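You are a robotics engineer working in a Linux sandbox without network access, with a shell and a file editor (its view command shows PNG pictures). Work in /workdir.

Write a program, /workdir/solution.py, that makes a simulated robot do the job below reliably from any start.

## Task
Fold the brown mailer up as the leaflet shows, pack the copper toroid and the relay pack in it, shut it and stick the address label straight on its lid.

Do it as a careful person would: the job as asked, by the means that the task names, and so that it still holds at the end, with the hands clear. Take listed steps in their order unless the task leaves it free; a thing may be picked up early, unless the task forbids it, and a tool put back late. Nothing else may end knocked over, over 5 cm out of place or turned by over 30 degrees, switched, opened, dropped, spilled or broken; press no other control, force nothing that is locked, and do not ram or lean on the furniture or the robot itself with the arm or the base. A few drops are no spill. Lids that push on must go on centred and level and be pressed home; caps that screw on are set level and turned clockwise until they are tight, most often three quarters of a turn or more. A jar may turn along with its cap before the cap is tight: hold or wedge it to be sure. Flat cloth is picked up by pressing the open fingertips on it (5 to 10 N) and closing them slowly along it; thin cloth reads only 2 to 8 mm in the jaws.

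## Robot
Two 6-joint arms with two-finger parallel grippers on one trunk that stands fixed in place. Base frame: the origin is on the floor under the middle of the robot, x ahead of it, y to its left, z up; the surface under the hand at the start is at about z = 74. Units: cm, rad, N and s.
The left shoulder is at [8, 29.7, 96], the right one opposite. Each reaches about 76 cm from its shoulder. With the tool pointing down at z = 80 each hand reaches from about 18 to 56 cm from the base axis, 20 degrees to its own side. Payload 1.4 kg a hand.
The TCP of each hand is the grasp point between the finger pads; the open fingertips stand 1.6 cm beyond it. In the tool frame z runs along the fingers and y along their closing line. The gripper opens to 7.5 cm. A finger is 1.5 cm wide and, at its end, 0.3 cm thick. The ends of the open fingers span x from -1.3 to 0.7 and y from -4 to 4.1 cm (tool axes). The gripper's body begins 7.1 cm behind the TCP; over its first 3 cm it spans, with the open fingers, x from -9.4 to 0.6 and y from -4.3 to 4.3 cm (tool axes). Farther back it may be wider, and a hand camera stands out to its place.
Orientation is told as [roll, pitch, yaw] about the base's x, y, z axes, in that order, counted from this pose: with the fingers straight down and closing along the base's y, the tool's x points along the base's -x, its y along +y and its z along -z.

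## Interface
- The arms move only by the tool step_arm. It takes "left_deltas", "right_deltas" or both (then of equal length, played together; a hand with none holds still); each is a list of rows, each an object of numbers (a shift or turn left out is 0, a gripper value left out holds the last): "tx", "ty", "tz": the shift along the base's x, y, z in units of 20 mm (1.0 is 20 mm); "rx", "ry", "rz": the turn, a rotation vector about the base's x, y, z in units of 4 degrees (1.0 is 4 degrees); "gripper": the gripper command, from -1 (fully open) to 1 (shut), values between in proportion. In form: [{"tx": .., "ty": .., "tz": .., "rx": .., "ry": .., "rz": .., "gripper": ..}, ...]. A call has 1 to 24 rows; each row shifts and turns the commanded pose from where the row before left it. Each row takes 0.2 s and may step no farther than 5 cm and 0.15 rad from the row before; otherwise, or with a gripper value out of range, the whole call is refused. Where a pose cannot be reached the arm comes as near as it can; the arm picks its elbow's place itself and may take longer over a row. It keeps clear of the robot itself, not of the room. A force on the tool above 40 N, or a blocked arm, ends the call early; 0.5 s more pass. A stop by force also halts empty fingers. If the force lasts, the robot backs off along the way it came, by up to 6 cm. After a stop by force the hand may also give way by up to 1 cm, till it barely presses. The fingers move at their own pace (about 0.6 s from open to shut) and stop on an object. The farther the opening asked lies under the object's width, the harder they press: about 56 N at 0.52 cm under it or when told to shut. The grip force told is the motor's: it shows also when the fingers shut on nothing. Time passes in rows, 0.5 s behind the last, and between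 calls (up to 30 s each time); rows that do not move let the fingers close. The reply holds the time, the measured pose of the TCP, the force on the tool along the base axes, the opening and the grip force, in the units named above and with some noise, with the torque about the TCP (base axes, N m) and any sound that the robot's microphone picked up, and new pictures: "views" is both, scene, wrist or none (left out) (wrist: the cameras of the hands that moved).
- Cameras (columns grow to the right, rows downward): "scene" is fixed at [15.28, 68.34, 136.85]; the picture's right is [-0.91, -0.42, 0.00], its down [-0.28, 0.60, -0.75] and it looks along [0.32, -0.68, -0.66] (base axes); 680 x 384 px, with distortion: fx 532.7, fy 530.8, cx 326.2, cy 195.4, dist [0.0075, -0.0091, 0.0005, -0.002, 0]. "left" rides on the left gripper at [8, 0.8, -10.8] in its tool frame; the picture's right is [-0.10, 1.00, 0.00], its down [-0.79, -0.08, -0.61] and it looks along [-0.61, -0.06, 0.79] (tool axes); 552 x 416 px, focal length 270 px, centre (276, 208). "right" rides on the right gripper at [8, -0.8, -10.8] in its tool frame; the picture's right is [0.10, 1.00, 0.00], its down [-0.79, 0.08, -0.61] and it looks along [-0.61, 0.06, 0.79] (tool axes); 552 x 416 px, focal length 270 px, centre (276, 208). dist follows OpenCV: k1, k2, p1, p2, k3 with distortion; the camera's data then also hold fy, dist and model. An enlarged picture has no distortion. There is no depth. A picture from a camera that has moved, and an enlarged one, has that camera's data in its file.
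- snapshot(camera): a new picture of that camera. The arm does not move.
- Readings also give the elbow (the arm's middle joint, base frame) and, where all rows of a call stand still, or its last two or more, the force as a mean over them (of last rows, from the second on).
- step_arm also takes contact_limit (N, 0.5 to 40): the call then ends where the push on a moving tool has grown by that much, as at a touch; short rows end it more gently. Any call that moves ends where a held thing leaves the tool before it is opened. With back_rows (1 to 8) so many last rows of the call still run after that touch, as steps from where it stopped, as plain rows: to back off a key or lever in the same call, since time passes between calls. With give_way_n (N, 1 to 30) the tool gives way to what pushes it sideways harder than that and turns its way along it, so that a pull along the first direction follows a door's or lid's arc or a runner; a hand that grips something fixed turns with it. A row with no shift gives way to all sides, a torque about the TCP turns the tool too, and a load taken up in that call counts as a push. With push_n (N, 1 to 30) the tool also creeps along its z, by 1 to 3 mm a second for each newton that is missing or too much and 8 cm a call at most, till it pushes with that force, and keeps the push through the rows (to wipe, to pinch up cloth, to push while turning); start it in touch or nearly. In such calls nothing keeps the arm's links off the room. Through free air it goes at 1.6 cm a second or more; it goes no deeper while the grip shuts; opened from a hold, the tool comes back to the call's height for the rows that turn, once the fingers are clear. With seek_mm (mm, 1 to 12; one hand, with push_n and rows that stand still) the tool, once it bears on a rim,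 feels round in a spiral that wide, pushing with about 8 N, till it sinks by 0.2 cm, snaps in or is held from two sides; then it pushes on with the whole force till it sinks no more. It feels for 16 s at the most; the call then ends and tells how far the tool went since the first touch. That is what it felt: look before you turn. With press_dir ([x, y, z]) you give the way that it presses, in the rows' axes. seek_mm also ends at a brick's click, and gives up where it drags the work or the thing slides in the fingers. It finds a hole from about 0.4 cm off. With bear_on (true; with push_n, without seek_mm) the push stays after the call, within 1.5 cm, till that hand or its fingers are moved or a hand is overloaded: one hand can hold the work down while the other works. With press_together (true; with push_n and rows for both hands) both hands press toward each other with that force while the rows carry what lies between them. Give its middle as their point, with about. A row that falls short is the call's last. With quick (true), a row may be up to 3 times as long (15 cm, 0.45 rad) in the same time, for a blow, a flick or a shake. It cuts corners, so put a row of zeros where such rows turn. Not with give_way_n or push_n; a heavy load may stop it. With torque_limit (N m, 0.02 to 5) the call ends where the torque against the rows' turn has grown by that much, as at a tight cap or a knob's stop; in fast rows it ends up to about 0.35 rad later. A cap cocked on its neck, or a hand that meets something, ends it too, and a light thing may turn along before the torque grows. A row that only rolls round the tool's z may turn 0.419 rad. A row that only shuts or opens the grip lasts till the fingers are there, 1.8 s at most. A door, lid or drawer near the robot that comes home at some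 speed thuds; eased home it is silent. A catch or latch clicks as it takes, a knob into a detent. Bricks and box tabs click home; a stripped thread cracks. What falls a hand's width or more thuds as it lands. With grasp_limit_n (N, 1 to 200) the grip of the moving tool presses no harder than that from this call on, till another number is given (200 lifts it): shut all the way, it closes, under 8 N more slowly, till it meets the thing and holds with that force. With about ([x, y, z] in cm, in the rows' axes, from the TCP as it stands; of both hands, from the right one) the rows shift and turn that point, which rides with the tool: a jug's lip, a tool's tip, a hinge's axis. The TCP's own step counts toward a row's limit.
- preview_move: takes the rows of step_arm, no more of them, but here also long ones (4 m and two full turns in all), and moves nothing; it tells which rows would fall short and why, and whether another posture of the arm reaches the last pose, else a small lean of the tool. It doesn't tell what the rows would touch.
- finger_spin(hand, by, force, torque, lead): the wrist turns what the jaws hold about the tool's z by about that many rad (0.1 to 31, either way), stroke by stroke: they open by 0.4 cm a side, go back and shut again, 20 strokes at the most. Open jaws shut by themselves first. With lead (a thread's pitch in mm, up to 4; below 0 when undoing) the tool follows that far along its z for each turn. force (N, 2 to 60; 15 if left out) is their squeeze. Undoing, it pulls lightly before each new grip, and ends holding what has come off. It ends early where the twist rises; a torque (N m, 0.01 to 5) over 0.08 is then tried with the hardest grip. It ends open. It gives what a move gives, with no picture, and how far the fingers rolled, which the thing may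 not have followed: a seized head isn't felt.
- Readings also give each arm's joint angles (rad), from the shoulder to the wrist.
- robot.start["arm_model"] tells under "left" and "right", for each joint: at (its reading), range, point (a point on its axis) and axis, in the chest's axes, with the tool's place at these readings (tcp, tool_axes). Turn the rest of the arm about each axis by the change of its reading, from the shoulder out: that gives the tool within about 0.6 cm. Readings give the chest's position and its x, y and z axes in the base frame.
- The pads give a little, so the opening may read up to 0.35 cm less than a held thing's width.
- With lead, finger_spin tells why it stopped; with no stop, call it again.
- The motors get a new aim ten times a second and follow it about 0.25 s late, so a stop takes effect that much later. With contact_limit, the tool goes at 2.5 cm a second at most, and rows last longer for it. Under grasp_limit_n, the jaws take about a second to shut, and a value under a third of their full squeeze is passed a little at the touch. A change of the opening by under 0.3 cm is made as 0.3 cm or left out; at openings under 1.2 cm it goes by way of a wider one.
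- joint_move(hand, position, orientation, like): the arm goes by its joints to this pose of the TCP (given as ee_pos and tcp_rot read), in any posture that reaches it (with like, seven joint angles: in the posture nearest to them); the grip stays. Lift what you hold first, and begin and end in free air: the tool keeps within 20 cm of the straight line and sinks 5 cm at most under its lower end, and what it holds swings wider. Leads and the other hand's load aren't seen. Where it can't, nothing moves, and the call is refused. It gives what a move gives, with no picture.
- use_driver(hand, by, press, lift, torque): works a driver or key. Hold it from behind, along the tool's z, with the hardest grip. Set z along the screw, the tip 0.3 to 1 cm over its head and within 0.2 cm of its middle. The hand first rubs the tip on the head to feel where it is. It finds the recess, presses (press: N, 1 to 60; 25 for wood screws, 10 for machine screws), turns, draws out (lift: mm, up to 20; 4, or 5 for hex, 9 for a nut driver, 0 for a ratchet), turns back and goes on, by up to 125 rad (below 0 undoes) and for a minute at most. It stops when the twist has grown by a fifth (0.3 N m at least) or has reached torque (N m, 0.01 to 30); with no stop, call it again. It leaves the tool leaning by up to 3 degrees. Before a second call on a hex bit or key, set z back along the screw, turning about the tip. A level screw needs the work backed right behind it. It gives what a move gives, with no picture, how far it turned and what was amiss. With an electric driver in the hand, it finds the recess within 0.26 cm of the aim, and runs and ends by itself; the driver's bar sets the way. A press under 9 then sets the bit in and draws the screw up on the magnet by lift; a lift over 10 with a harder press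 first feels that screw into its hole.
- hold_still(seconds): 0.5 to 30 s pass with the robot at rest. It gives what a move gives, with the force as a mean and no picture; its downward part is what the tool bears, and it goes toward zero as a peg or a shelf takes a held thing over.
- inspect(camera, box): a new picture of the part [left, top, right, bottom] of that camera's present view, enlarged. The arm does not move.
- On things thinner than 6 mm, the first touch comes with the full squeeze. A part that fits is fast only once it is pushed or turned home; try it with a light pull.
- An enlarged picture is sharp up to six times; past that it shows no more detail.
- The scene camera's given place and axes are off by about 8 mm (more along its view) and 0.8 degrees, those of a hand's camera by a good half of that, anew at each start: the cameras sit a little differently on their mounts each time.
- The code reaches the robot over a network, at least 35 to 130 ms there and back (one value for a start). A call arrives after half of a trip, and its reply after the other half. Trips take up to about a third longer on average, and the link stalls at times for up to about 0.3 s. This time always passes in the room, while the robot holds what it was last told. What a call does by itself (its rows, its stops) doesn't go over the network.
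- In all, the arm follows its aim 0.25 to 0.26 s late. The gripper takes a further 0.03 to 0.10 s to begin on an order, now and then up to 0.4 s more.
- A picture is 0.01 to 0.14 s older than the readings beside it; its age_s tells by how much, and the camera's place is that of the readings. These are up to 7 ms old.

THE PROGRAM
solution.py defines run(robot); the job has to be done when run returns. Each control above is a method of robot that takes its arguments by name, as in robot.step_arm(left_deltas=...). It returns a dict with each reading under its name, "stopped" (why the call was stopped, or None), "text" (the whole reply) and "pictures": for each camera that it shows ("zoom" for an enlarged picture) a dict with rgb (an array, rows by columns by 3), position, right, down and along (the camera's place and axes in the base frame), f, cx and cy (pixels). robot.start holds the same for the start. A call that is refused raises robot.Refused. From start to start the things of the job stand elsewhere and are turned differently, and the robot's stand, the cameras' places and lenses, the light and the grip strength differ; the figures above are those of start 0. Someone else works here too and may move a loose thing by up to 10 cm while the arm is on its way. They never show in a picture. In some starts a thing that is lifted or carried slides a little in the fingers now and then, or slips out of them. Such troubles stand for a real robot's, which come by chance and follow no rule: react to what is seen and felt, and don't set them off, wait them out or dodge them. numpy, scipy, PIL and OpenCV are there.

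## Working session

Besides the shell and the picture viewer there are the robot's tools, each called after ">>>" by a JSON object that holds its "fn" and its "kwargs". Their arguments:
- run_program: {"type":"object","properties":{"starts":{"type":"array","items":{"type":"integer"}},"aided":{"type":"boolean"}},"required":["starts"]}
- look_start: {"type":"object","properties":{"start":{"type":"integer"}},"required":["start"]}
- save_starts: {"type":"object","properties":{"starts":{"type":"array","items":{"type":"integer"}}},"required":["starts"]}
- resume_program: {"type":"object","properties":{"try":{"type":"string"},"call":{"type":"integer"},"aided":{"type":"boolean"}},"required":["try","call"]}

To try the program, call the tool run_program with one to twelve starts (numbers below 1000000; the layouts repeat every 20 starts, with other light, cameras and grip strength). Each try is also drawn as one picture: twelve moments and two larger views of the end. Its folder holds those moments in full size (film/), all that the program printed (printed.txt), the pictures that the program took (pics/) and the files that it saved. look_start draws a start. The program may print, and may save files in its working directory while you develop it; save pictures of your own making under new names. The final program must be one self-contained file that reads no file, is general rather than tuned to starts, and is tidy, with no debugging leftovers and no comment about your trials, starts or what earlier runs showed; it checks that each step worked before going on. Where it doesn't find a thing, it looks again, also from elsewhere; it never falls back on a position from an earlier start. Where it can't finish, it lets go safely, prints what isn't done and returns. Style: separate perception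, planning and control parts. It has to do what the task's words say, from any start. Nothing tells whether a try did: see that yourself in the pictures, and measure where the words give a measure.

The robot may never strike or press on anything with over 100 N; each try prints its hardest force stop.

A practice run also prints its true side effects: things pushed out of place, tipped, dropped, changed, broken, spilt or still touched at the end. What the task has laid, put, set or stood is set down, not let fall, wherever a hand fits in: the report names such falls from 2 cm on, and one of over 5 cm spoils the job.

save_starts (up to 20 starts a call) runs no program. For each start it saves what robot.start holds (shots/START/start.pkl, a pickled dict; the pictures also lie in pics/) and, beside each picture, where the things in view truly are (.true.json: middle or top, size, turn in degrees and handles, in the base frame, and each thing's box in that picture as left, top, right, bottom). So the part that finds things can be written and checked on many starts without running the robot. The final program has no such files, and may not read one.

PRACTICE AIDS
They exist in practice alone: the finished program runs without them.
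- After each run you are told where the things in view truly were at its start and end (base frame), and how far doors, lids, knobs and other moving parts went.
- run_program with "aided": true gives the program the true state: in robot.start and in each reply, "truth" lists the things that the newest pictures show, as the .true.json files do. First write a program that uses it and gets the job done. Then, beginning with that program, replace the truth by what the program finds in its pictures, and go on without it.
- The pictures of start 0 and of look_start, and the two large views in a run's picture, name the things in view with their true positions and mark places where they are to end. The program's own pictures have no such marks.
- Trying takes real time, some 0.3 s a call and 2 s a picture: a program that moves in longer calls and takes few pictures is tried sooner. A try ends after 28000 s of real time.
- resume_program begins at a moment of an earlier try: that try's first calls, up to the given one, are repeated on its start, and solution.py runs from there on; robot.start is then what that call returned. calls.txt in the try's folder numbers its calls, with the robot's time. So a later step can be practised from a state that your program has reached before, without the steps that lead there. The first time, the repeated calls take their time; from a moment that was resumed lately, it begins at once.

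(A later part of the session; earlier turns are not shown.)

```bash
cd /workdir && cat src/60_job.py src/55_things.py
```

```text
# ---------------------------------------------------------------- the job


class Job:
    """Decides from the state of things what is to be done next."""

    MOST_TRIES = 6

    def __init__(self, robot):
        self.rig = Rig(robot)
        self.belief, self.room = self.rig.belief, self.rig.room
        self.watcher = Watcher(self.rig)
        self.bench = Bench(self.rig, self.watcher)
        self.handling = Handling(self.bench)
        self.tries, self.done, self.parked, self.layout = collections.Counter(), set(), set(), None
        self.moving = []  # the hinges that the present task may move
        self.misses, self.front_was = 0, -90.0  # tries that have not raised the front wall, and its angle before the last
        self.unchecked = False  # whether an item has been handled since the last look into the mailer
        self.laying = None  # the plan for laying the label, once it has been taken

    def angle(self, name):
        return deg(self.belief.angles[name])

    @property
    def handy(self):
        """Whether the front wall can be gripped."""
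        return self.angle("front") > 55 and self.angle("lid") < 66

    def short(self, name, wanted, enough):
        """Whether a panel needs more folding; after some tries a smaller angle will do."""
        return self.angle(name) < (wanted if self.tries[name] < 3 else enough)

    def next_task(self):
        """The next task's name, what does it, and the hinges that it may move; None when all is done."""
        open_sides = [side for side in ("right", "left") if side + " outer" not in self.watcher.locked]
        if "calibration" not in self.done:
            return "calibration", self.calibrate, []
        if "clearing" not in self.done:
            return "clearing", self.clear_the_way, []
        if len(open_sides) == 2 and self.angle("back") < 9 and self.angle("front") < (70 if self.tries["folding over"] < 3 else 55):
            return "front", self.fold_front, ["front"]
        if len(open_sides) == 2 and ("back" not in self.done or self.angle("back") < 50):
            return "back", self.fold_back, ["back", "lid"]
        for side, end in [(side, "back") for side in open_sides] + [(side, "front") for side in open_sides[::-1]]:
            name = f"{side} {end} ear"
            if self.short(name, 82, 77):
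                return name, functools.partial(self.fold_ear, side, end), [end, name]
        if open_sides and self.angle("back") < (81 if self.tries["uprighting"] < 2 else 0):
            return "uprighting", self.upright_back, ["back"]
        if open_sides:
            return "rolling", functools.partial(self.roll, open_sides), ["back"]
        if self.unchecked:
            return "contents", self.check_contents, []
        for item in ITEMS:
            if item.name not in self.done:
                return item.name, functools.partial(self.pack, item), []
        if self.angle("lid") < 40:
            for side in ("right", "left"):
                if self.short(side + " wing", 82, 79):
                    return side + " wing", functools.partial(self.fold_wing, side), ["lid", side + " wing"]
            if self.short("tuck", 50, 42):
                return "tuck", self.fold_tuck, ["lid", "tuck", *WINGS]
        if self.angle("lid") < 66:
            return "lid", self.shut, ["lid", "tuck"]
        if self.short("lid", 86, 78):
            return "lid", self.press_lid, ["lid"]
        if "label" not in self.done:
            return "label", self.stick_label, ["lid"]
        if "smoothing" not in self.done:
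            return "smoothing", self.smooth_label, ["lid"]
        return None

    def work(self):
        """Carries out one task after the other, and looks after each what it has achieved."""
        while (task := self.next_task()) is not None:
            name, action, self.moving = task
            self.tries[name] += 1
            if self.tries[name] > self.MOST_TRIES + {"front": 20, "back": 4}.get(name, 0):
                raise Trouble(f"{name}: it did not work out in several tries")
            try:
                action()
                self.bench.release(*HANDS)
                self.room.caution = 0.0
            except Trouble as trouble:
                print(f"{name}: {trouble}")
                self.bench.back_off()
            self.review(self.moving)

    def review(self, hinges):
        """Measures the mailer anew; tries again if that fails."""
        for _ in range(2):
            try:
                return self.watcher.observe(hinges)
            except Trouble as trouble:
                print(f"looking: {trouble}")
                self.bench.back_off()
        return self.watcher.observe(hinges)

    def prepare(self, planner):
        """A planner's plan for the mailer where it lies; first moves it if there is none, or if it lies awkwardly."""
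        goal, home, reached = None, self.layout.home, []
        near = lambda a, b: gap(a, b)[0] < 0.9 and gap(a, b)[1] < rad(3)
        suits = lambda frame: not any(near(frame, other) for other in reached) and planner(frame) is not None
        for moves in range(10):
            box = self.belief.box
            plan, cost = planner(box), awkwardness(box, home)
            if plan is not None and (cost < 4 or moves > 4 or not self.handy):
                return plan
            if goal is not None and near(box, goal):
                reached.append(goal)
            if goal is None or not suits(goal):
                goal = best_frame(self.room, home, self.belief.angles, suits)
            if plan is not None and (goal is None or cost < awkwardness(goal, home) + 4):
                return planner(box)
            if goal is None:
                break
            self.move(goal)
        raise Trouble("there is no room for the hands")

    def stroke(self, ways):
        """The first of some ways to work on a panel that there is room for, once the mailer lies well."""
        return self.prepare(lambda frame: fitting(self.room, frame, ways(self.belief.angles), self.belief.angles))

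    def move(self, goal):
        angles = self.belief.angles
        path = plan_slide(self.room, self.belief.box, goal, angles)
        carry = Carry(self.room, path, angles) if self.handy else None
        if carry is not None and len(carry.path) > 1:
            self.bench.carry(carry)
        else:
            self.bench.slide(Slide(self.room, path, angles))
        self.review(["front"] if self.angle("front") > 5 else [])

    def calibrate(self):
        self.watcher.calibrate()
        self.done.add("calibration")

    def clear_the_way(self):
        """Chooses where the mailer is to be folded, and moves an item that is in the way or hard to reach from there."""
        for item in set(ITEMS) - set(self.watcher.places):
            self.watcher.search_item(item)
        self.layout = self.layout or Layout(self.room, self.belief.box)
        for item, place in self.watcher.places.items():
            if item.name not in self.parked and not self.layout.suits(self.room, item, place) and self.park(item):
                self.tries["clearing"] = 0
                return self.parked.add(item.name)
        self.done.add("clearing")

    def park(self, item):
        """Moves an item to a better spot; tells whether there was a way."""
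        card = standing_card(self.belief.box, [self.belief.angles])
        planner = functools.partial(plan_parking, self.room, item, layout=self.layout, card=card)
        if planner(self.watcher.places[item]) is None:
            return False
        self.handling.transfer(item, planner, False)
        return True

    def fold_front(self):
        self.misses += self.angle("front") < self.front_was + 4
        self.front_was = self.angle("front")
        hands = HANDS if (self.belief.box[1, 3] > -2) == (self.misses // 3 % 2 == 0) else HANDS[::-1]
        fold, *pinch = self.stroke(functools.partial(front_wall_raisings, hands)).chosen
        if pinch:
            return self.bench.pinch(*pinch, self.misses)
        self.tries["folding over"] += 1
        self.bench.fold_over(fold)

    def fold_back(self):
        wall = self.angle("back")
        if wall < 9:
            self.bench.tilt_base(self.stroke(base_tilts))
        elif wall < 58:
            self.bench.push(self.stroke(lambda angles: itertools.chain(back_wall_pushes(angles, 132), back_wall_pushes(angles, 85) if wall < 25 else ())))
        else:
            self.bench.push(self.stroke(wall_creases), 20)
            self.done.add("back")

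    def fold_ear(self, side, end):
        if end == "back":
            self.bench.push(self.stroke(functools.partial(back_ear_pushes, side)), 2)
        else:
            self.bench.swing(self.stroke(functools.partial(front_ear_swings, side)), 2)

    def upright_back(self):
        self.bench.push(self.stroke(back_wall_uprightings), 10)

    def roll(self, sides):
        plan = self.stroke(functools.partial(rolls, sides))
        self.moving += family(plan.hand + " outer")
        self.bench.roll(plan)

    def pack(self, item):
        planner = lambda place, box: plan_packing(self.room, item, place, box, self.belief.angles)
        if item not in self.watcher.places:
            self.watcher.search_item(item)
        place = self.watcher.places[item]
        if planner(place, self.belief.box) is None and not self.layout.can_pack(self.room, item, place) and self.park(item):
            return
        self.prepare(lambda box: planner(self.watcher.places[item], box))
        self.unchecked = True
        self.handling.transfer(item, lambda place: planner(place, self.belief.box), True)
        self.watcher.forget_item(item)

    def check_contents(self):
        inside = self.watcher.contents()
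        for item in inside:
            self.watcher.forget_item(item)
        self.done = self.done - {item.name for item in ITEMS} | {item.name for item in inside}
        self.unchecked, self.tries["contents"] = False, 0

    def fold_wing(self, side):
        self.bench.swing(self.stroke(functools.partial(wing_swings, side)), 25)

    def fold_tuck(self):
        self.bench.swing(self.stroke(tuck_swings), 25)

    def shut(self):
        plan, hinges = self.stroke(shuttings), self.moving
        self.moving = hinges + ["back", *WINGS]
        self.bench.shut(plan)
        self.moving = hinges

    def press_lid(self):
        self.bench.press_lid(*self.prepare(lambda box: lid_press(self.room, box, (0, -2), 13)))

    def stick_label(self):
        if self.laying is None:
            self.watcher.find_label_again()
            takers = list(itertools.islice((peel for peel in peels() if peel.can_take(self.room, self.watcher.label)), 4))
            takers = takers[(self.tries["label"] - 1) // 2:] or takers
            peel = self.prepare(lambda box: next((peel for peel in takers if fitting(self.room, box, layings(peel), self.belief.angles)), None))
            self.handling.peel(peel)
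            self.laying = fitting(self.room, self.belief.box, layings(peel), self.belief.angles)
        if not self.handling.hover(self.laying):
            self.laying = None
            raise Trouble("the fingers did not get the label")
        self.done.add("label")
        self.handling.lay(self.laying)

    def smooth_label(self):
        label = self.watcher.label_on_lid()
        if label is None:
            self.done.remove("label")
            raise Trouble("the label is not on the lid")
        self.handling.smooth(label)
        self.done.add("smoothing")


def run(robot):
    job = Job(robot)
    try:
        job.watcher.find_mounts()
        job.watcher.survey()
        job.work()
        print("The mailer is folded, packed, shut and labelled.")
    except Trouble as trouble:
        print(f"Not done: {trouble}")
        job.bench.back_off()
    with contextlib.suppress(Trouble):
        job.rig.travel(**{hand: rest_pose(hand) for hand in HANDS})
# ---------------------------------------------------------------- control: the items and the label


class Handling:
    """Moves the items, and brings the label from its feeder to the lid."""

    ITEM_GRIP = 20  # N

    def __init__(self, bench):
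        self.bench, self.rig, self.watcher = bench, bench.rig, bench.watcher
        self.belief, self.room, self.arms = bench.belief, bench.room, bench.arms

    def reach_item(self, item, planner):
        """Brings a hand over an item, wherever it is by then; returns the plan for its transfer."""
        for _ in range(4):
            planned = self.watcher.places[item]
            plan = planner(planned)
            if plan is None:
                raise Trouble(f"no room to move the {item.name}")
            self.rig.travel({plan.hand: OPEN}, **{plan.hand: plan.approach, OTHER[plan.hand]: rest_pose(OTHER[plan.hand])})
            self.rig.settle(plan.hand, within=0.25, tries=2)
            if not self.watcher.sight_item(item, plan.hand):
                self.watcher.search_item(item)
                continue
            frame = min((self.watcher.places[item] @ level(0, 0, turn, 0) for turn in (0, math.pi)), key=lambda f: gap(f, planned)[1])
            if gap(frame, planned)[0] < 1.5 and gap(frame, planned)[1] < rad(12):
                plan.aim(frame)
                if self.room.body_leeway(plan.hand, self.room.commanded(plan.hand, [Step(plan.taking, OPEN)])).min() > 0.4:
                    return plan
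        raise Trouble(f"the {item.name} did not stay where it was seen")

    def holds(self, plan):
        return self.arms[plan.hand].opening > min(plan.width, 4.2) - 1.2

    def transfer(self, item, planner, into_box):
        """Picks an item up and sets it down as a planner tells."""
        plan = self.reach_item(item, planner)
        hand = plan.hand
        self.rig.go(speed=1.6, **{hand: plan.taking @ pose(-2.8 * Z)})
        self.rig.settle(hand, within=0.25, tries=2)
        self.rig.go(speed=0.8, **{hand: raised(plan.taking, 0.1)})
        if (self.arms[hand].tool - plan.taking)[2, 3] > 1.1:
            raise Trouble(f"a finger came down on the {item.name}")
        self.rig.settle(hand, within=0.15, tries=3)
        self.rig.grip(hand, 0, self.ITEM_GRIP)
        plan.taken(self.arms[hand].tool)
        self.bench.note("taken", hand)
        try:
            if abs(self.arms[hand].opening - plan.width) > 0.8:
                raise Trouble(f"the fingers missed the {item.name}")
            self.carry(plan, [raised(plan.taking, 1)] + plan.way)
            if into_box:
                self.aim_at_box(plan)
            self.carry(plan, [plan.above(plan.height)] * 2)
            self.rig.settle(hand, within=0.15, tries=2)
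            self.carry(plan, [plan.above(z) for z in np.r_[np.arange(plan.height - 1.2, 1.5, -1.2), 1.2, 0.9]])
            self.rig.settle(hand, within=0.2, tries=2)
            self.carry(plan, [plan.above(z) for z in (0.5, 0.2, -0.1)])
        except Trouble:
            self.put_down(plan)
            self.watcher.forget_item(item)
            raise
        self.bench.note("set down", hand)
        self.let_item_go(plan, plan.above(0))
        self.watcher.note_item(item, plan.result)

    def aim_at_box(self, plan):
        """From over the mailer, corrects where the item is to go; takes it back the way it came if the mailer is gone."""
        box = self.belief.box
        try:
            self.watcher.look(plan.hand)
        except Trouble:
            self.carry(plan, plan.way[::-1])
            raise
        plan.target = self.belief.box @ inv(box) @ plan.target

    def carry(self, plan, tools):
        self.rig.play({plan.hand: [Step(tool) for tool in tools]})
        if not self.holds(plan):
            raise Trouble(f"the {plan.item.name} slipped from the fingers")

    def put_down(self, plan):
        """Ends a transfer early: lowers what the hand still holds until it rests, and lets go."""
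        tool = self.arms[plan.hand].goal
        if self.holds(plan):
            lowest = raised(tool, plan.taking[2, 3] - tool[2, 3])
            with contextlib.suppress(Trouble):
                self.rig.play({plan.hand: self.rig.line(tool, lowest, 1)}, contact_limit=12)
        self.let_item_go(plan, self.arms[plan.hand].goal)

    def let_item_go(self, plan, tool):
        self.rig.grip(plan.hand, min(plan.width + plan.PLAY, OPEN))
        self.rig.play({plan.hand: [Step(tool @ pose(-Z * back)) for back in np.r_[0.4, np.arange(1, plan.height + 2, 1.5)]]})

    def peel(self, plan):
        """Takes the label off its feeder."""
        hand = plan.hand
        self.rig.travel({hand: plan.opening}, **{hand: self.watcher.label @ plan.viewing})
        self.rig.settle(hand, within=0.2, tries=2)
        self.belief.hand_moved(hand)
        label = self.watcher.sight_label(hand, self.watcher.label, "range")
        if label is None or gap(label, self.watcher.label)[0] > 4:
            raise Trouble("the label is not where it was")
        self.rig.go(speed=1.2, **{hand: label @ plan.approach})
        self.rig.settle(hand, within=0.15, tries=3)
        try:
            self.rig.go(speed=0.6, **{hand: label @ plan.astride})
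            self.rig.settle(hand, within=0.22, tries=2)
            self.bench.play(label, **{hand: [Step(plan.closing(plan.pitch / 2), max(1.5, plan.opening / 2))] * 3 + [Step(plan.grip, 0)] * 5})
            self.bench.note("pinched", hand, label=label)
            if not any(self.twists_off(plan, label, twist) for twist in plan.twists):
                raise Trouble("the label did not come off its backing")
        except Trouble:
            self.bench.play(label, **{hand: [Step(plan.astride @ pose(-back * Z), plan.opening) for back in (0, 0, 0, 0.5, 1, 2, 3.5, 5)]})
            raise
        self.bench.play(label, **{hand: [Step(tool) for tool in plan.lifting]})

    def twists_off(self, plan, label, twist):
        """Twists the pinched label; returns whether it can then be lifted."""
        hand, lifted = plan.hand, raised(plan.grip, plan.TEST_LIFT)
        self.bench.play(label, **{hand: [Step(plan.twisted(twist * share)) for share in (0, 0.25, 0.5, 0.7, 0.85, 1, 1)]})
        self.bench.note("twisted", hand, label=label)
        self.bench.play(label, **{hand: [Step(blend(plan.twisted(twist), lifted, share)) for share in (0.25, 0.5, 0.75, 1)]})
        self.bench.note("tested", hand, label=label)
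        return self.bench.tip(hand, label)[2] > apply(lifted, FINGERTIP)[2] - 0.45

    def hover(self, plan):
        """Holds the label over the lid and turns it straight; returns whether the other hand's camera shows it there."""
        hand, holder = plan.hand, OTHER[plan.hand]
        self.rig.travel({hand: 0}, **{hand: self.belief.box @ LABEL_PLACE @ raised(plan.hovering, 4), holder: self.watcher.over_lid(holder)})
        self.watcher.look(holder)
        for _ in range(3):
            self.rig.go(speed=1, **{hand: self.belief.box @ LABEL_PLACE @ plan.hovering})
            self.rig.settle(hand, within=0.2, tries=2)
            held = self.arms[hand].tool @ inv(plan.flat)
            seen = self.watcher.sight_label(holder, held, "pitch", least=0.35)
            if seen is None:
                return False
            turn = yaw_of(inv(held) @ seen)
            self.bench.note("hovering", hand, turn=deg(turn))
            plan.held_as(turn_about(apply(plan.flat, FINGERTIP), -turn * Z) @ plan.flat)
            if abs(turn) < rad(1.5):
                break
        return True

    def lay(self, plan):
        """Lays the label that a hand holds on the lid, and draws that hand out while the other presses it on."""
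        hand, holder, frame = plan.hand, OTHER[plan.hand], self.belief.box @ LABEL_PLACE
        self.rig.go(speed=0.5, **{hand: frame @ raised(plan.hovering, -0.4)})
        self.rig.settle(hand)
        self.bench.play(frame, **{hand: [Step(raised(plan.lowering[0], z)) for z in (0.7, 0.35)] + [Step(tool) for tool in plan.lowering]})
        self.bench.note("laid", hand)
        for _ in range(3):
            with contextlib.suppress(Trouble):
                plan.fits(self.room, self.belief.box, self.belief.angles, 0)
                self.rig.travel({holder: 0}, **{holder: self.belief.box @ plan.hold.approach})
                self.rig.settle(holder, within=0.2, tries=2)
                self.bench.take_down(holder, plan.hold)
                break
        self.bench.play(frame, **{hand: [Step(plan.lowering[-1], 0.5)] + [Step(plan.leaving[0], 1.0)] * 3 + [Step(tool, 1.0) for tool in plan.leaving]})
        self.bench.note("left", hand)
        self.bench.release(holder)
        self.belief.nudged(0.4, 2)

    def smooth(self, label):
        """Presses the label on at its corners and sides."""
        box = self.belief.box
        for hand, side in SIDES.items():
            spots = [apply(inv(box) @ label, vec(side * u, v, 0))[:2] for u, v in ((0.9, -1.9), (3.2, -1.9), (3.2, 1.8), (0.9, 0.6))]
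            for index, (_, hold) in enumerate(filter(None, [lid_press(self.room, box, spot, 9, [hand]) for spot in spots])):
                self.rig.travel({hand: 0}, **{hand: box @ hold.approach, **({} if index else {OTHER[hand]: rest_pose(OTHER[hand])})})
                self.bench.play(box, **{hand: hold.taking() + hold.leaving()})
```

```bash
cd /workdir && cat src/36_pushes.py
```

```text
def _finger_surface():
    """Points over the finger on the tool's +y side, with the jaws shut."""
    points = []
    for back in np.r_[np.arange(0, 3, 0.25), np.arange(3, 7.3, 0.5)]:
        low, high, thickness = finger_section(back)
        points += [(x, y, TIP - back) for x in np.linspace(low, high, 3 + int(2 * (high - low))) for y in (0, thickness)]
    return np.array(points)


FINGER_SURFACE = _finger_surface()


def leaning(side, back, camera):
    """Tool axes with the wrist so many degrees toward the mailer's right and toward its front."""
    return aimed(Z + X * math.tan(rad(side)) - Y * math.tan(rad(back)), camera)


class Stage:
    """A moment of a push: hinge angles (degrees), the fingertip's spot on the panel, the tool's axes, the force,
    how far the finger stays off the panel, and the opening."""

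    def __init__(self, angles, spot, axes, force=0.0, off=0.0, width=0.0):
        self.angles, self.spot, self.axes, self.force, self.off, self.width = angles, vec(*spot), axes, force, off, width

    def toward(self, other, share):
        mix = lambda a, b: a + (b - a) * share
        return Stage({name: mix(angle, other.angles[name]) for name, angle in self.angles.items()},
                     mix(self.spot, other.spot), blend(pose(rotation=self.axes), pose(rotation=other.axes), share)[:3, :3],
                     mix(self.force, other.force), mix(self.off, other.off), mix(self.width, other.width))


class Push:
    """Turns panels by pushing on the outside of one of them with a finger, while the other hand holds the mailer."""

    GAIN, CORRECTIONS = 1.2, 2  # N for each cm that the finger trails, and how often that is made up at a stage

    def __init__(self, hand, panel, angles, stages, returns, holds, finger=0, touched=(), reach_in=4.5):
        """`returns` are the stages on the way back; `finger` picks one of the open fingers by its side of the tool;
        `touched` are further panels that the fingers may touch; `holds` gives the other hand's choices for a frame."""
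        self.hand, self.panel, self.rest, self.stages, self.returns = hand, panel, angles, stages, returns
        self.holds, self.finger, self.touched, self.hold, self.reach_in = holds, finger, [panel, *touched], None, reach_in

    def tip(self, stage):
        return vec(0, self.finger * stage.width / 2, TIP)

    def angles(self, stage):
        return {**self.rest, **{name: rad(angle) for name, angle in stage.angles.items()}}

    def normal(self, stage):
        return panel_poses(self.angles(stage))[self.panel][:3, 2]

    def step(self, stage, more=np.zeros(3)):
        """The step at which the finger lies against the panel, by its tip or by its face."""
        panel = panel_poses(self.angles(stage))[self.panel]
        tool = placed(stage.axes, apply(panel, vec(*stage.spot, 0)), self.tip(stage))
        sides = [self.finger] if stage.width else (-1, 1)
        surface = np.vstack([(FINGER_SURFACE + Y * stage.width / 2) * [1, side, 1] for side in sides])
        local = apply(inv(panel) @ tool, surface)
        through = np.where(inside_polygon(PANELS[self.panel][3], local), local[:, 2], -np.inf)
        first = np.argmax(through)
        return Step(pose(-panel[:3, 2] * (through[first] + stage.off)) @ tool, stage.width,
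                    panel[:3, :3] @ self.force(stage) + more, surface[first])

    def force(self, stage):
        """The finger's force, in the axes of the flat blank."""
        return stage.force * Z

    def between(self, a, b, stride=0.9):
        """The stages after a up to b, one for each row."""
        stages = (a, a.toward(b, 0.5), b)
        tools = [self.step(stage).target for stage in stages]
        tips = [apply(tool, self.tip(stage)) for tool, stage in zip(tools, stages)]
        count = math.ceil(max(np.linalg.norm(np.diff(tips, axis=0), axis=1).sum() / stride, gap(tools[0], tools[2])[1] / 0.07, 1))
        return [a.toward(b, (i + 1) / count) for i in range(count)]

    def drawn_back(self, stage, share=1.0):
        return self.step(stage).target @ pose(-Z * self.reach_in * share)

    def fits(self, room, frame, _):
        """Whether both hands have room with the mailer in this frame; chooses the holding hand's pose."""
        stages = self.stages[:1] + [a.toward(b, share) for a, b in zip(self.stages, self.stages[1:]) for share in (0.5, 1)]
        stroke = [self.step(stage) for stage in stages]
        ends = [Step(self.drawn_back(stage), stage.width) for stage in (self.stages[0], self.returns[-1])]
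        if not room.allows(self.hand, [step.within(frame) for step in stroke + ends], None):
            return False
        states = [self.angles(stage) for stage in stages]
        others = [name for name in PANEL_NAMES if name not in self.touched]
        for state, step in zip(states, stroke):
            postures = room.postures(self.hand, frame @ step.target, step.width)
            if (card_gap(postures, standing_card(frame, [state], self.touched), slice(None)) < 0.2
                    or card_gap(postures, standing_card(frame, [state], others), slice(FINGER_BALLS, None)) < 0.3):
                return False
        if self.holds is None:
            return True
        self.hold = choose_hold(room, OTHER[self.hand], frame, self.holds(frame), stroke + ends,
                                states + [self.angles(self.returns[-1])])
        return self.hold is not None


class Swing(Push):
    """Turns a panel that is gripped by its faces; the stages give the tool's axes in the flat blank."""

    def step(self, stage, more=np.zeros(3)):
        panel = panel_poses(self.angles(stage))[self.panel]
        return Step(panel @ placed(stage.axes, vec(*stage.spot, CARD / 2), (0, 0, TIP)), stage.width, more)

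    def nearest_stage(self, tool):
        course = (stage for a, b in zip(self.stages[1:], self.stages[2:]) for stage in self.between(a, b))
        return min(course, key=lambda stage: gap(self.step(stage).target, tool)[0])


def pressing(hand, points):
    return lambda frame: presses(hand, points, frame)


def among(holds):
    return lambda _: holds


def card_gap(postures, card, balls):
    """Least distance from some of a hand's balls to these points of card."""
    return (cKDTree(card).query(postures.centres[balls])[0] - postures.radii[balls]).min() if len(card) else np.inf


def back_wall_pushes(angles, end):
    """The ways to lift the back wall over by the side edge of the tuck."""
    start = deg(angles["back"])
    for lean, back, turn in ((48, 20, 0), (48, 35, 0), (48, 28, 25), (48, 35, 25), (48, 42, 0), (40, 28, 0)):
        for hand, s in SIDES.items():
            stage = lambda wall, force, off=0.0: Stage(
                {"back": wall, "lid": 9 * force, "tuck": 2 * force}, (5.6 * s, 21),
                leaning(s * lean, np.interp(wall, [20, 80], [back, 0]), heading(rad(s * turn - 90))), force, off)
            stages = [stage(start, 0, np.interp(start, [7, 14], [0, 1.5]))]
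            stages += [stage(wall, 0.9) for wall in np.linspace(start + 12, end, max(2, math.ceil((end - start) / 30)))]
            anchors = [(-u * s, v) for u, v in ((12, -2.5), (13.5, -2.5), (16.5, -2.5), (13.5, 1), (16.5, 2))]
            anchors += [(-7 * s, -2), (-7.8 * s, -3)] * (end < 90)
            yield Push(hand, "tuck", angles, stages, [stage(0.56 * end, 0, 0.8)], pressing(OTHER[hand], anchors))


class BaseTilt:
    """Starts the crease of the flat back wall: one hand presses that wall down, the other tilts the base up by the front wall
    and then goes under the tuck."""

    LEAST_SET = rad(15)

    def __init__(self, grip, tilt, end):
        self.hand, self.grip, self.tilt, self.end = grip.hand, grip, tilt, end
        self.hold = self.push = None

    def fits(self, room, frame, angles):
        holder, tilts = OTHER[self.hand], np.linspace(0, self.tilt, 4)
        stroke = [Step(self.grip.approach, self.grip.width)] + self.grip.lifting(tilts)
        if not room.allows(self.hand, [step.within(frame) for step in stroke], None):
            return False
        states = [{**angles, "front": rad(89), "tilt": tilt, "back": tilt} for tilt in rad(tilts)]
        spots = [(u * SIDES[holder], 6.3) for u in (6.5, 10.5)]
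        self.hold = choose_hold(room, holder, frame, presses(holder, spots, frame), stroke, states)
        if self.hold is None:
            return False
        raised_wall = {**angles, "back": self.LEAST_SET}
        self.push = fitting(room, frame, (push for push in back_wall_pushes(raised_wall, self.end) if push.hand == self.hand), raised_wall)
        return self.push is not None


def base_tilts(angles):
    grips = [FrontGrip(hand, angles, *grip) for grip in ((4.4, 38), (3.4, 48, 3.3), (2.6, 57, 3.7)) for hand in HANDS]
    return [BaseTilt(grip, tilt, end) for end in (132, 100) for tilt in (56, 50) for grip in grips]


def front_wall_raisings(hands, angles):
    """The ways to fold the front wall over, and before that to raise it if it is too flat to get behind."""
    return [Together(front_folds()) if angles["front"] > rad(15) else Together(front_folds(), pinches(hands))]


def back_wall_uprightings(angles):
    """The ways to hold the back wall against its ears' stop, so that it stays nearly upright."""
    for push in back_wall_pushes(angles, 97):
        push.returns[0].angles["back"] = 84
        yield push


def wall_creases(angles):
    """The ways to press the raised back wall as far over as it goes, so that it will stay upright."""
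    for lean, back, u in ((52, -14, 0), (58, -14, 0), (52, -20, 2)):
        for hand, s in SIDES.items():
            stage = lambda wall, force, off=0.0: Stage({"back": wall, "lid": 3 * force}, (u * s, 13.2),
                                                       leaning(s * lean, np.interp(wall, [75, 105, 145], [back, 0, 8]), -Y), force, off)
            stages = [stage(deg(angles["back"]), 0, 1.5), stage(105, 0.6), stage(130, 1.2), stage(143, 3.5)]
            yield Push(hand, "lid", angles, stages, [stage(110, 0), stage(84, 0, 1)],
                       pressing(OTHER[hand], [(-u * s, -2.5) for u in (12, 13.5, 16.5)]), touched=["tuck"])


def back_ear_pushes(side, angles, end=152):
    """The ways to sweep an ear of the back wall round until it nearly lies on that wall."""
    name, s = side + " back ear", SIDES[side]
    start = deg(angles[name])
    for lean, back, turn in ((55, 46, 100), (53, 40, 90)):
        axes = leaning(s * lean, back, s * heading(rad(-s * turn)))
        stage = lambda ear, force, off=0.0: Stage({name: ear, "back": np.interp(ear, [60, 150], [91, 72])},
                                                  (11.6 * s, HALF_WIDTH + np.interp(ear, [0, 156], [2.4, 1.9])), axes, force, off)
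        stages = [stage(start, 0, 1.6)] + [stage(ear, np.interp(ear, [30, 90], [2.2, 1.5]))
                                           for ear in np.linspace(start + 25, end, math.ceil((end - start) / 32))]
        yield Push(side, name, {**angles, "front": rad(89)}, stages, [stage(120, 0), stage(88, 0, 0.7)],
                   among(front_grips(OTHER[side], angles)))


def front_ear_swings(side, angles):
    """The ways to grip an ear of the front wall from above and turn it round."""
    name, s = side + " front ear", SIDES[side]
    for end, slant, start in ((160, 0, 20), (156, 8, 24), (160, 0, 32)):
        axes = aimed(-Y - s * X * math.tan(rad(slant)), -s * X)
        stage = lambda ear, width=0: Stage({name: ear}, (11.5 * s, -7.1), axes, 0, 0, width)
        start = max(start, deg(angles[name]))
        yield Swing(side, name, angles, [stage(start, 5), stage(start), stage(90), stage(end)], [stage(94), stage(94, 2.5)],
                    pressing(OTHER[side], [(-u * s, v) for u, v in ((5, 0), (12, 0), (13.5, -2.5))]), touched=["front"])


def roll_pushes(side, angles):
    """The ways to raise a side wall and curl its strip over the ears, ending with a finger on either side of it."""
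    s = SIDES[side]
    names = [side + part for part in (" outer", " top", " inner")]
    for back in (31, 36, 25):
        def stage(wall, top, inner, reach, lean, force, width=0.0):
            return Stage(dict(zip(names, (wall, top, inner))), (s * (15.11 + reach), np.interp(wall, [15, 70], [-2.5, 0])),
                         leaning(s * lean, np.interp(wall, [20, 90], [5, back]), -Y), force, 0, width)
        stages = [stage(5, 4, 3, 4.4, 52, 0), stage(15, 12, 6, 4.2, 48, 0.7), stage(40, 22, 10, 3.6, 32, 0.7),
                  stage(65, 22, 10, 3.6, 15, 0.7), stage(88, 24, 10, 3.6, 5, 0.8), stage(92, 48, 12, 3.6, 0, 1.6, 3.0),
                  stage(91, 76, 12, 3.8, 0, 1.6, 5.8), stage(90, 96, 20, 4.0, 0, 1.6, 5.2),
                  stage(90, 96, 48, 4.2, 0, 1.6, 3.8), stage(90, 90, 70, 4.2, 0, 1.6, 2.4)]
        yield Push(side, names[2], {**angles, "front": rad(89)}, stages, stages[-1:], among(front_grips(OTHER[side], angles)), s,
                   names[:2] + [side + " front ear", side + " back ear"])


def rolls(sides, angles):
    return (push for side in sides for push in roll_pushes(side, angles))


def across(side, slant):
    """Tool axes for gripping a panel by its faces, with the wrist toward the blank's back and so far to one side."""
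    return aimed(Y * math.cos(rad(slant)) + SIDES[side] * X * math.sin(rad(slant)), SIDES[side] * X - Y)


def tuck_grips(hand, angles, then):
    """Holds on the flat tuck's side edge, which take the lid from some hinge angles to others."""
    flats = [placed(across(hand, slant), vec(5.6 * SIDES[hand], 20.8, CARD / 2), (0, 0, TIP)) for slant in (79, 85)]
    return [Grip(panel_poses(then)["tuck"] @ flat, ("tuck",), panel_poses(angles)["tuck"] @ flat, 1, 3.4) for flat in flats]


def leaned(angles, lean):
    """The hinge angles once the lid has been taken to a slope in degrees, with the back wall giving its share."""
    wall = angles["back"] + 0.35 * (rad(lean) - slope(angles, "lid"))
    return {**angles, "back": wall, "lid": rad(lean) - wall}


def swing(hand, name, angles, spot, axes, course, holds):
    """Grips a panel and takes it through a course of slopes for the lid and angles for itself; the last is its rest."""
    def stage(state, width=0):
        lid = leaned(angles, state[0])
        return Stage({"back": deg(lid["back"]), "lid": deg(lid["lid"]), name: state[1]}, spot, axes, 0, 0, width)
    return Swing(hand, name, angles, [stage(course[0], 5.5)] + [stage(state) for state in course[:-1]],
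                 [stage(course[-1]), stage(course[-1], 2.5)], among(holds), touched=["lid", "tuck", hand + " wing"])


def wing_swings(side, angles):
    """The ways to crease a wing while the other hand holds the lid upright, with the tuck bent out of the way."""
    name, held = side + " wing", {**angles, "tuck": angles["tuck"] - rad(11)}
    for end in (152, 148, 143):
        course = [(88, angle) for angle in (deg(angles[name]), 75, end, 92)]
        for slant in (35, 32):
            yield swing(side, name, held, (11.7 * SIDES[side], 15.3), across(side, slant), course,
                        tuck_grips(OTHER[side], angles, leaned(held, 88)))


def tuck_swings(angles):
    """The ways to crease the tuck, while the other hand tilts the mailer back to bring the turn within the wrist's range."""
    for tilt in (20, 24, 28, 32):
        for slant in (60, 50, 72):
            for hand, s in SIDES.items():
                stage = lambda tuck, share, width=0: Stage({"tilt": tilt * share, "lid": -4 * share, "tuck": tuck}, (5.7 * s, 21.1),
                                                           across(hand, slant), 0, 0, width)
                start, grips = deg(angles["tuck"]), [FrontGrip(OTHER[hand], angles, 2.6, low, 3.7, 3.2) for low in (59, 55)]
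                yield Swing(hand, "tuck", angles, [stage(start, 0, 5), stage(start, 0), stage(max(start, 45), 0.7), stage(109, 1)],
                            [stage(75, 0.5), stage(60, 0), stage(60, 0, 2)], among(grips),
                            touched=["lid", hand + " wing"], reach_in=3.6)


def lid_presses(hand, frame, spot, force):
    """Ways to press on the level lid."""
    return presses(hand, [spot], frame, HEIGHT + CARD, force, ("lid", "tuck", *WINGS))


def lid_press(room, frame, spot, force, hands=HANDS):
    """The first hand and hold with room for pressing on a spot of the lid, or None."""
    return next(((hand, hold) for hand in hands for hold in lid_presses(hand, frame, spot, force)
                 if room.allows(hand, [Step(hold.tool, 0, hold.force).within(frame)], None)), None)


class FrontStop:
    """A finger before the front wall, for the mailer to lean on."""

    width, touched = 0.0, ("front",)

    def __init__(self, axes, along):
        self.tool = placed(axes, vec(along, 0.25 - HALF_WIDTH, 2.6), tip_corner(axes, Y))
        self.force, self.approach = Y * 0.01, pose(vec(0, -2, 2)) @ self.tool

    def taking(self):
        return [Step(pose(vec(0, -y, z)) @ self.tool) for y, z in ((2, 1), (1.8, 0), (1.2, 0), (0.6, 0), (0, 0))]

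    def loosening(self):
        return []

    def leaving(self):
        return [Step(pose(vec(0, -y, z)) @ self.tool) for y, z in ((0.6, 0), (1.4, 0.3), (2, 1), (2, 2))]


class Shutting:
    """Shuts the lid with one open hand: its front finger bends the tuck in, the other closes on the lid behind it,
    the wedge so held is led in behind the front wall, and the rear finger presses the lid down. The other hand keeps
    the mailer from sliding."""

    REACH, WIDE = 3.6, 5.6  # of the fingertips beyond the tuck's crease, and their opening at first

    def __init__(self, hand, angles, side, first):
        """The wrist leans to the side throughout, and at first by so many degrees to the front."""
        self.hand, self.rest, self.hold = hand, angles, None
        self.upright = aimed(Z + SIDES[hand] * X * math.tan(rad(side)), SIDES[hand] * X)
        start, bent = vec(deg(angles["lid"]), deg(angles["tuck"]), first), vec(10, 100, -20)
        mixes = lambda a, b, count: np.linspace(a, b, count + 1)[1:]
        self.approach = raised(self.step("tuck", start[:2], first, self.WIDE).target, 2.5)
        self.bending = [Step(raised(self.approach, -down), self.WIDE) for down in (1, 1.8, 2.4)]
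        self.bending += [self.step("tuck", row[:2], row[2], self.WIDE, row[3]) for row in mixes([*start, 0.8], [*bent, 2.5], 7)]
        self.bending += [self.step("tuck", row[:2], *row[2:], 2.5) for row in mixes([*bent, self.WIDE], [18, 102, *self.wedge(18, 102, self.REACH)], 4)]
        course = [*mixes([18, 102, self.REACH], [46, 110, 3.5], 8), (49, 114, 3.4), (52, 118, 3.2), (55, 120, 3), (58, 119, 2.8),
                  (62, 115, 2.6), (66, 110, 2.4)]
        self.leading = [self.step("lid", row[:2], *self.wedge(*row), 3, np.interp(row[0], [20, 60], [2.5, 1])) for row in course]
        self.pressing = [self.step("lid", (lid, 90), lean, width, force) for lid, lean, width, force in (
            (68, 13, 3.9, 3.5), (70, 9, 4.3, 4), (72, 4, 4.8, 4), (74, 0, 5.5, 4.5), (76, 0, 6.4, 5), (79, 0, 6.4, 5), (83, 0, 6.4, 6),
            (87, 0, 6.4, 8), (90, 0, 6.4, 10), (90, 0, 6.4, 13), (90, 0, 6.4, 13))]

    def state(self, lid, tuck):
        return {**self.rest, "lid": rad(lid), "tuck": rad(tuck)}

    def wedge(self, lid, tuck, reach):
        """The wrist's lean and the opening with one fingertip on the lid and the other so far along the tuck."""
        _, back, up = self.REACH * -vec(0, -math.sin(rad(lid)), math.cos(rad(lid))) - reach * vec(0, -math.sin(rad(lid + tuck)), math.cos(rad(lid + tuck)))
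        return deg(math.atan2(up, back)), math.hypot(back, up)

    def step(self, panel, state, lean, width, down=0.0, forward=0.0):
        """The step with a fingertip on the tuck or the lid, at these angles of the two; the wrist leans to the front."""
        way, axes = 1 if panel == "tuck" else -1, rot(X * rad(lean)) @ self.upright
        spot = vec(SIDES[self.hand], PANELS["tuck"][1][1] + way * self.REACH, 0)
        tip = vec(0.6, -way * np.sign(self.upright[1, 1]) * width / 2, TIP)
        return Step(placed(axes, apply(panel_poses(self.state(*state))[panel], spot), tip), width, -Z * down - Y * forward, tip)

    def fits(self, room, frame, _):
        stroke = [Step(self.approach, self.WIDE)] + self.bending[::3] + self.leading[::-3] + self.pressing[::2]
        if not room.allows(self.hand, [step.within(frame) for step in stroke], None):
            return False
        s = -SIDES[self.hand]
        stops = [FrontStop(leaning(s * side, front, s * X + Y * turn), s * along)
                 for along in (0.5, 1.5, 2.5, 3.5) for side in (56, 64, 48) for front in (14, 24) for turn in (0, 0.5)]
        self.hold = choose_hold(room, OTHER[self.hand], frame, stops, stroke, [self.rest, self.state(46, 110)])
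        return self.hold is not None


def shuttings(angles):
    return (Shutting(hand, angles, side, first) for first in (-8, 4) for side in (30, 40) for hand in HANDS)
```

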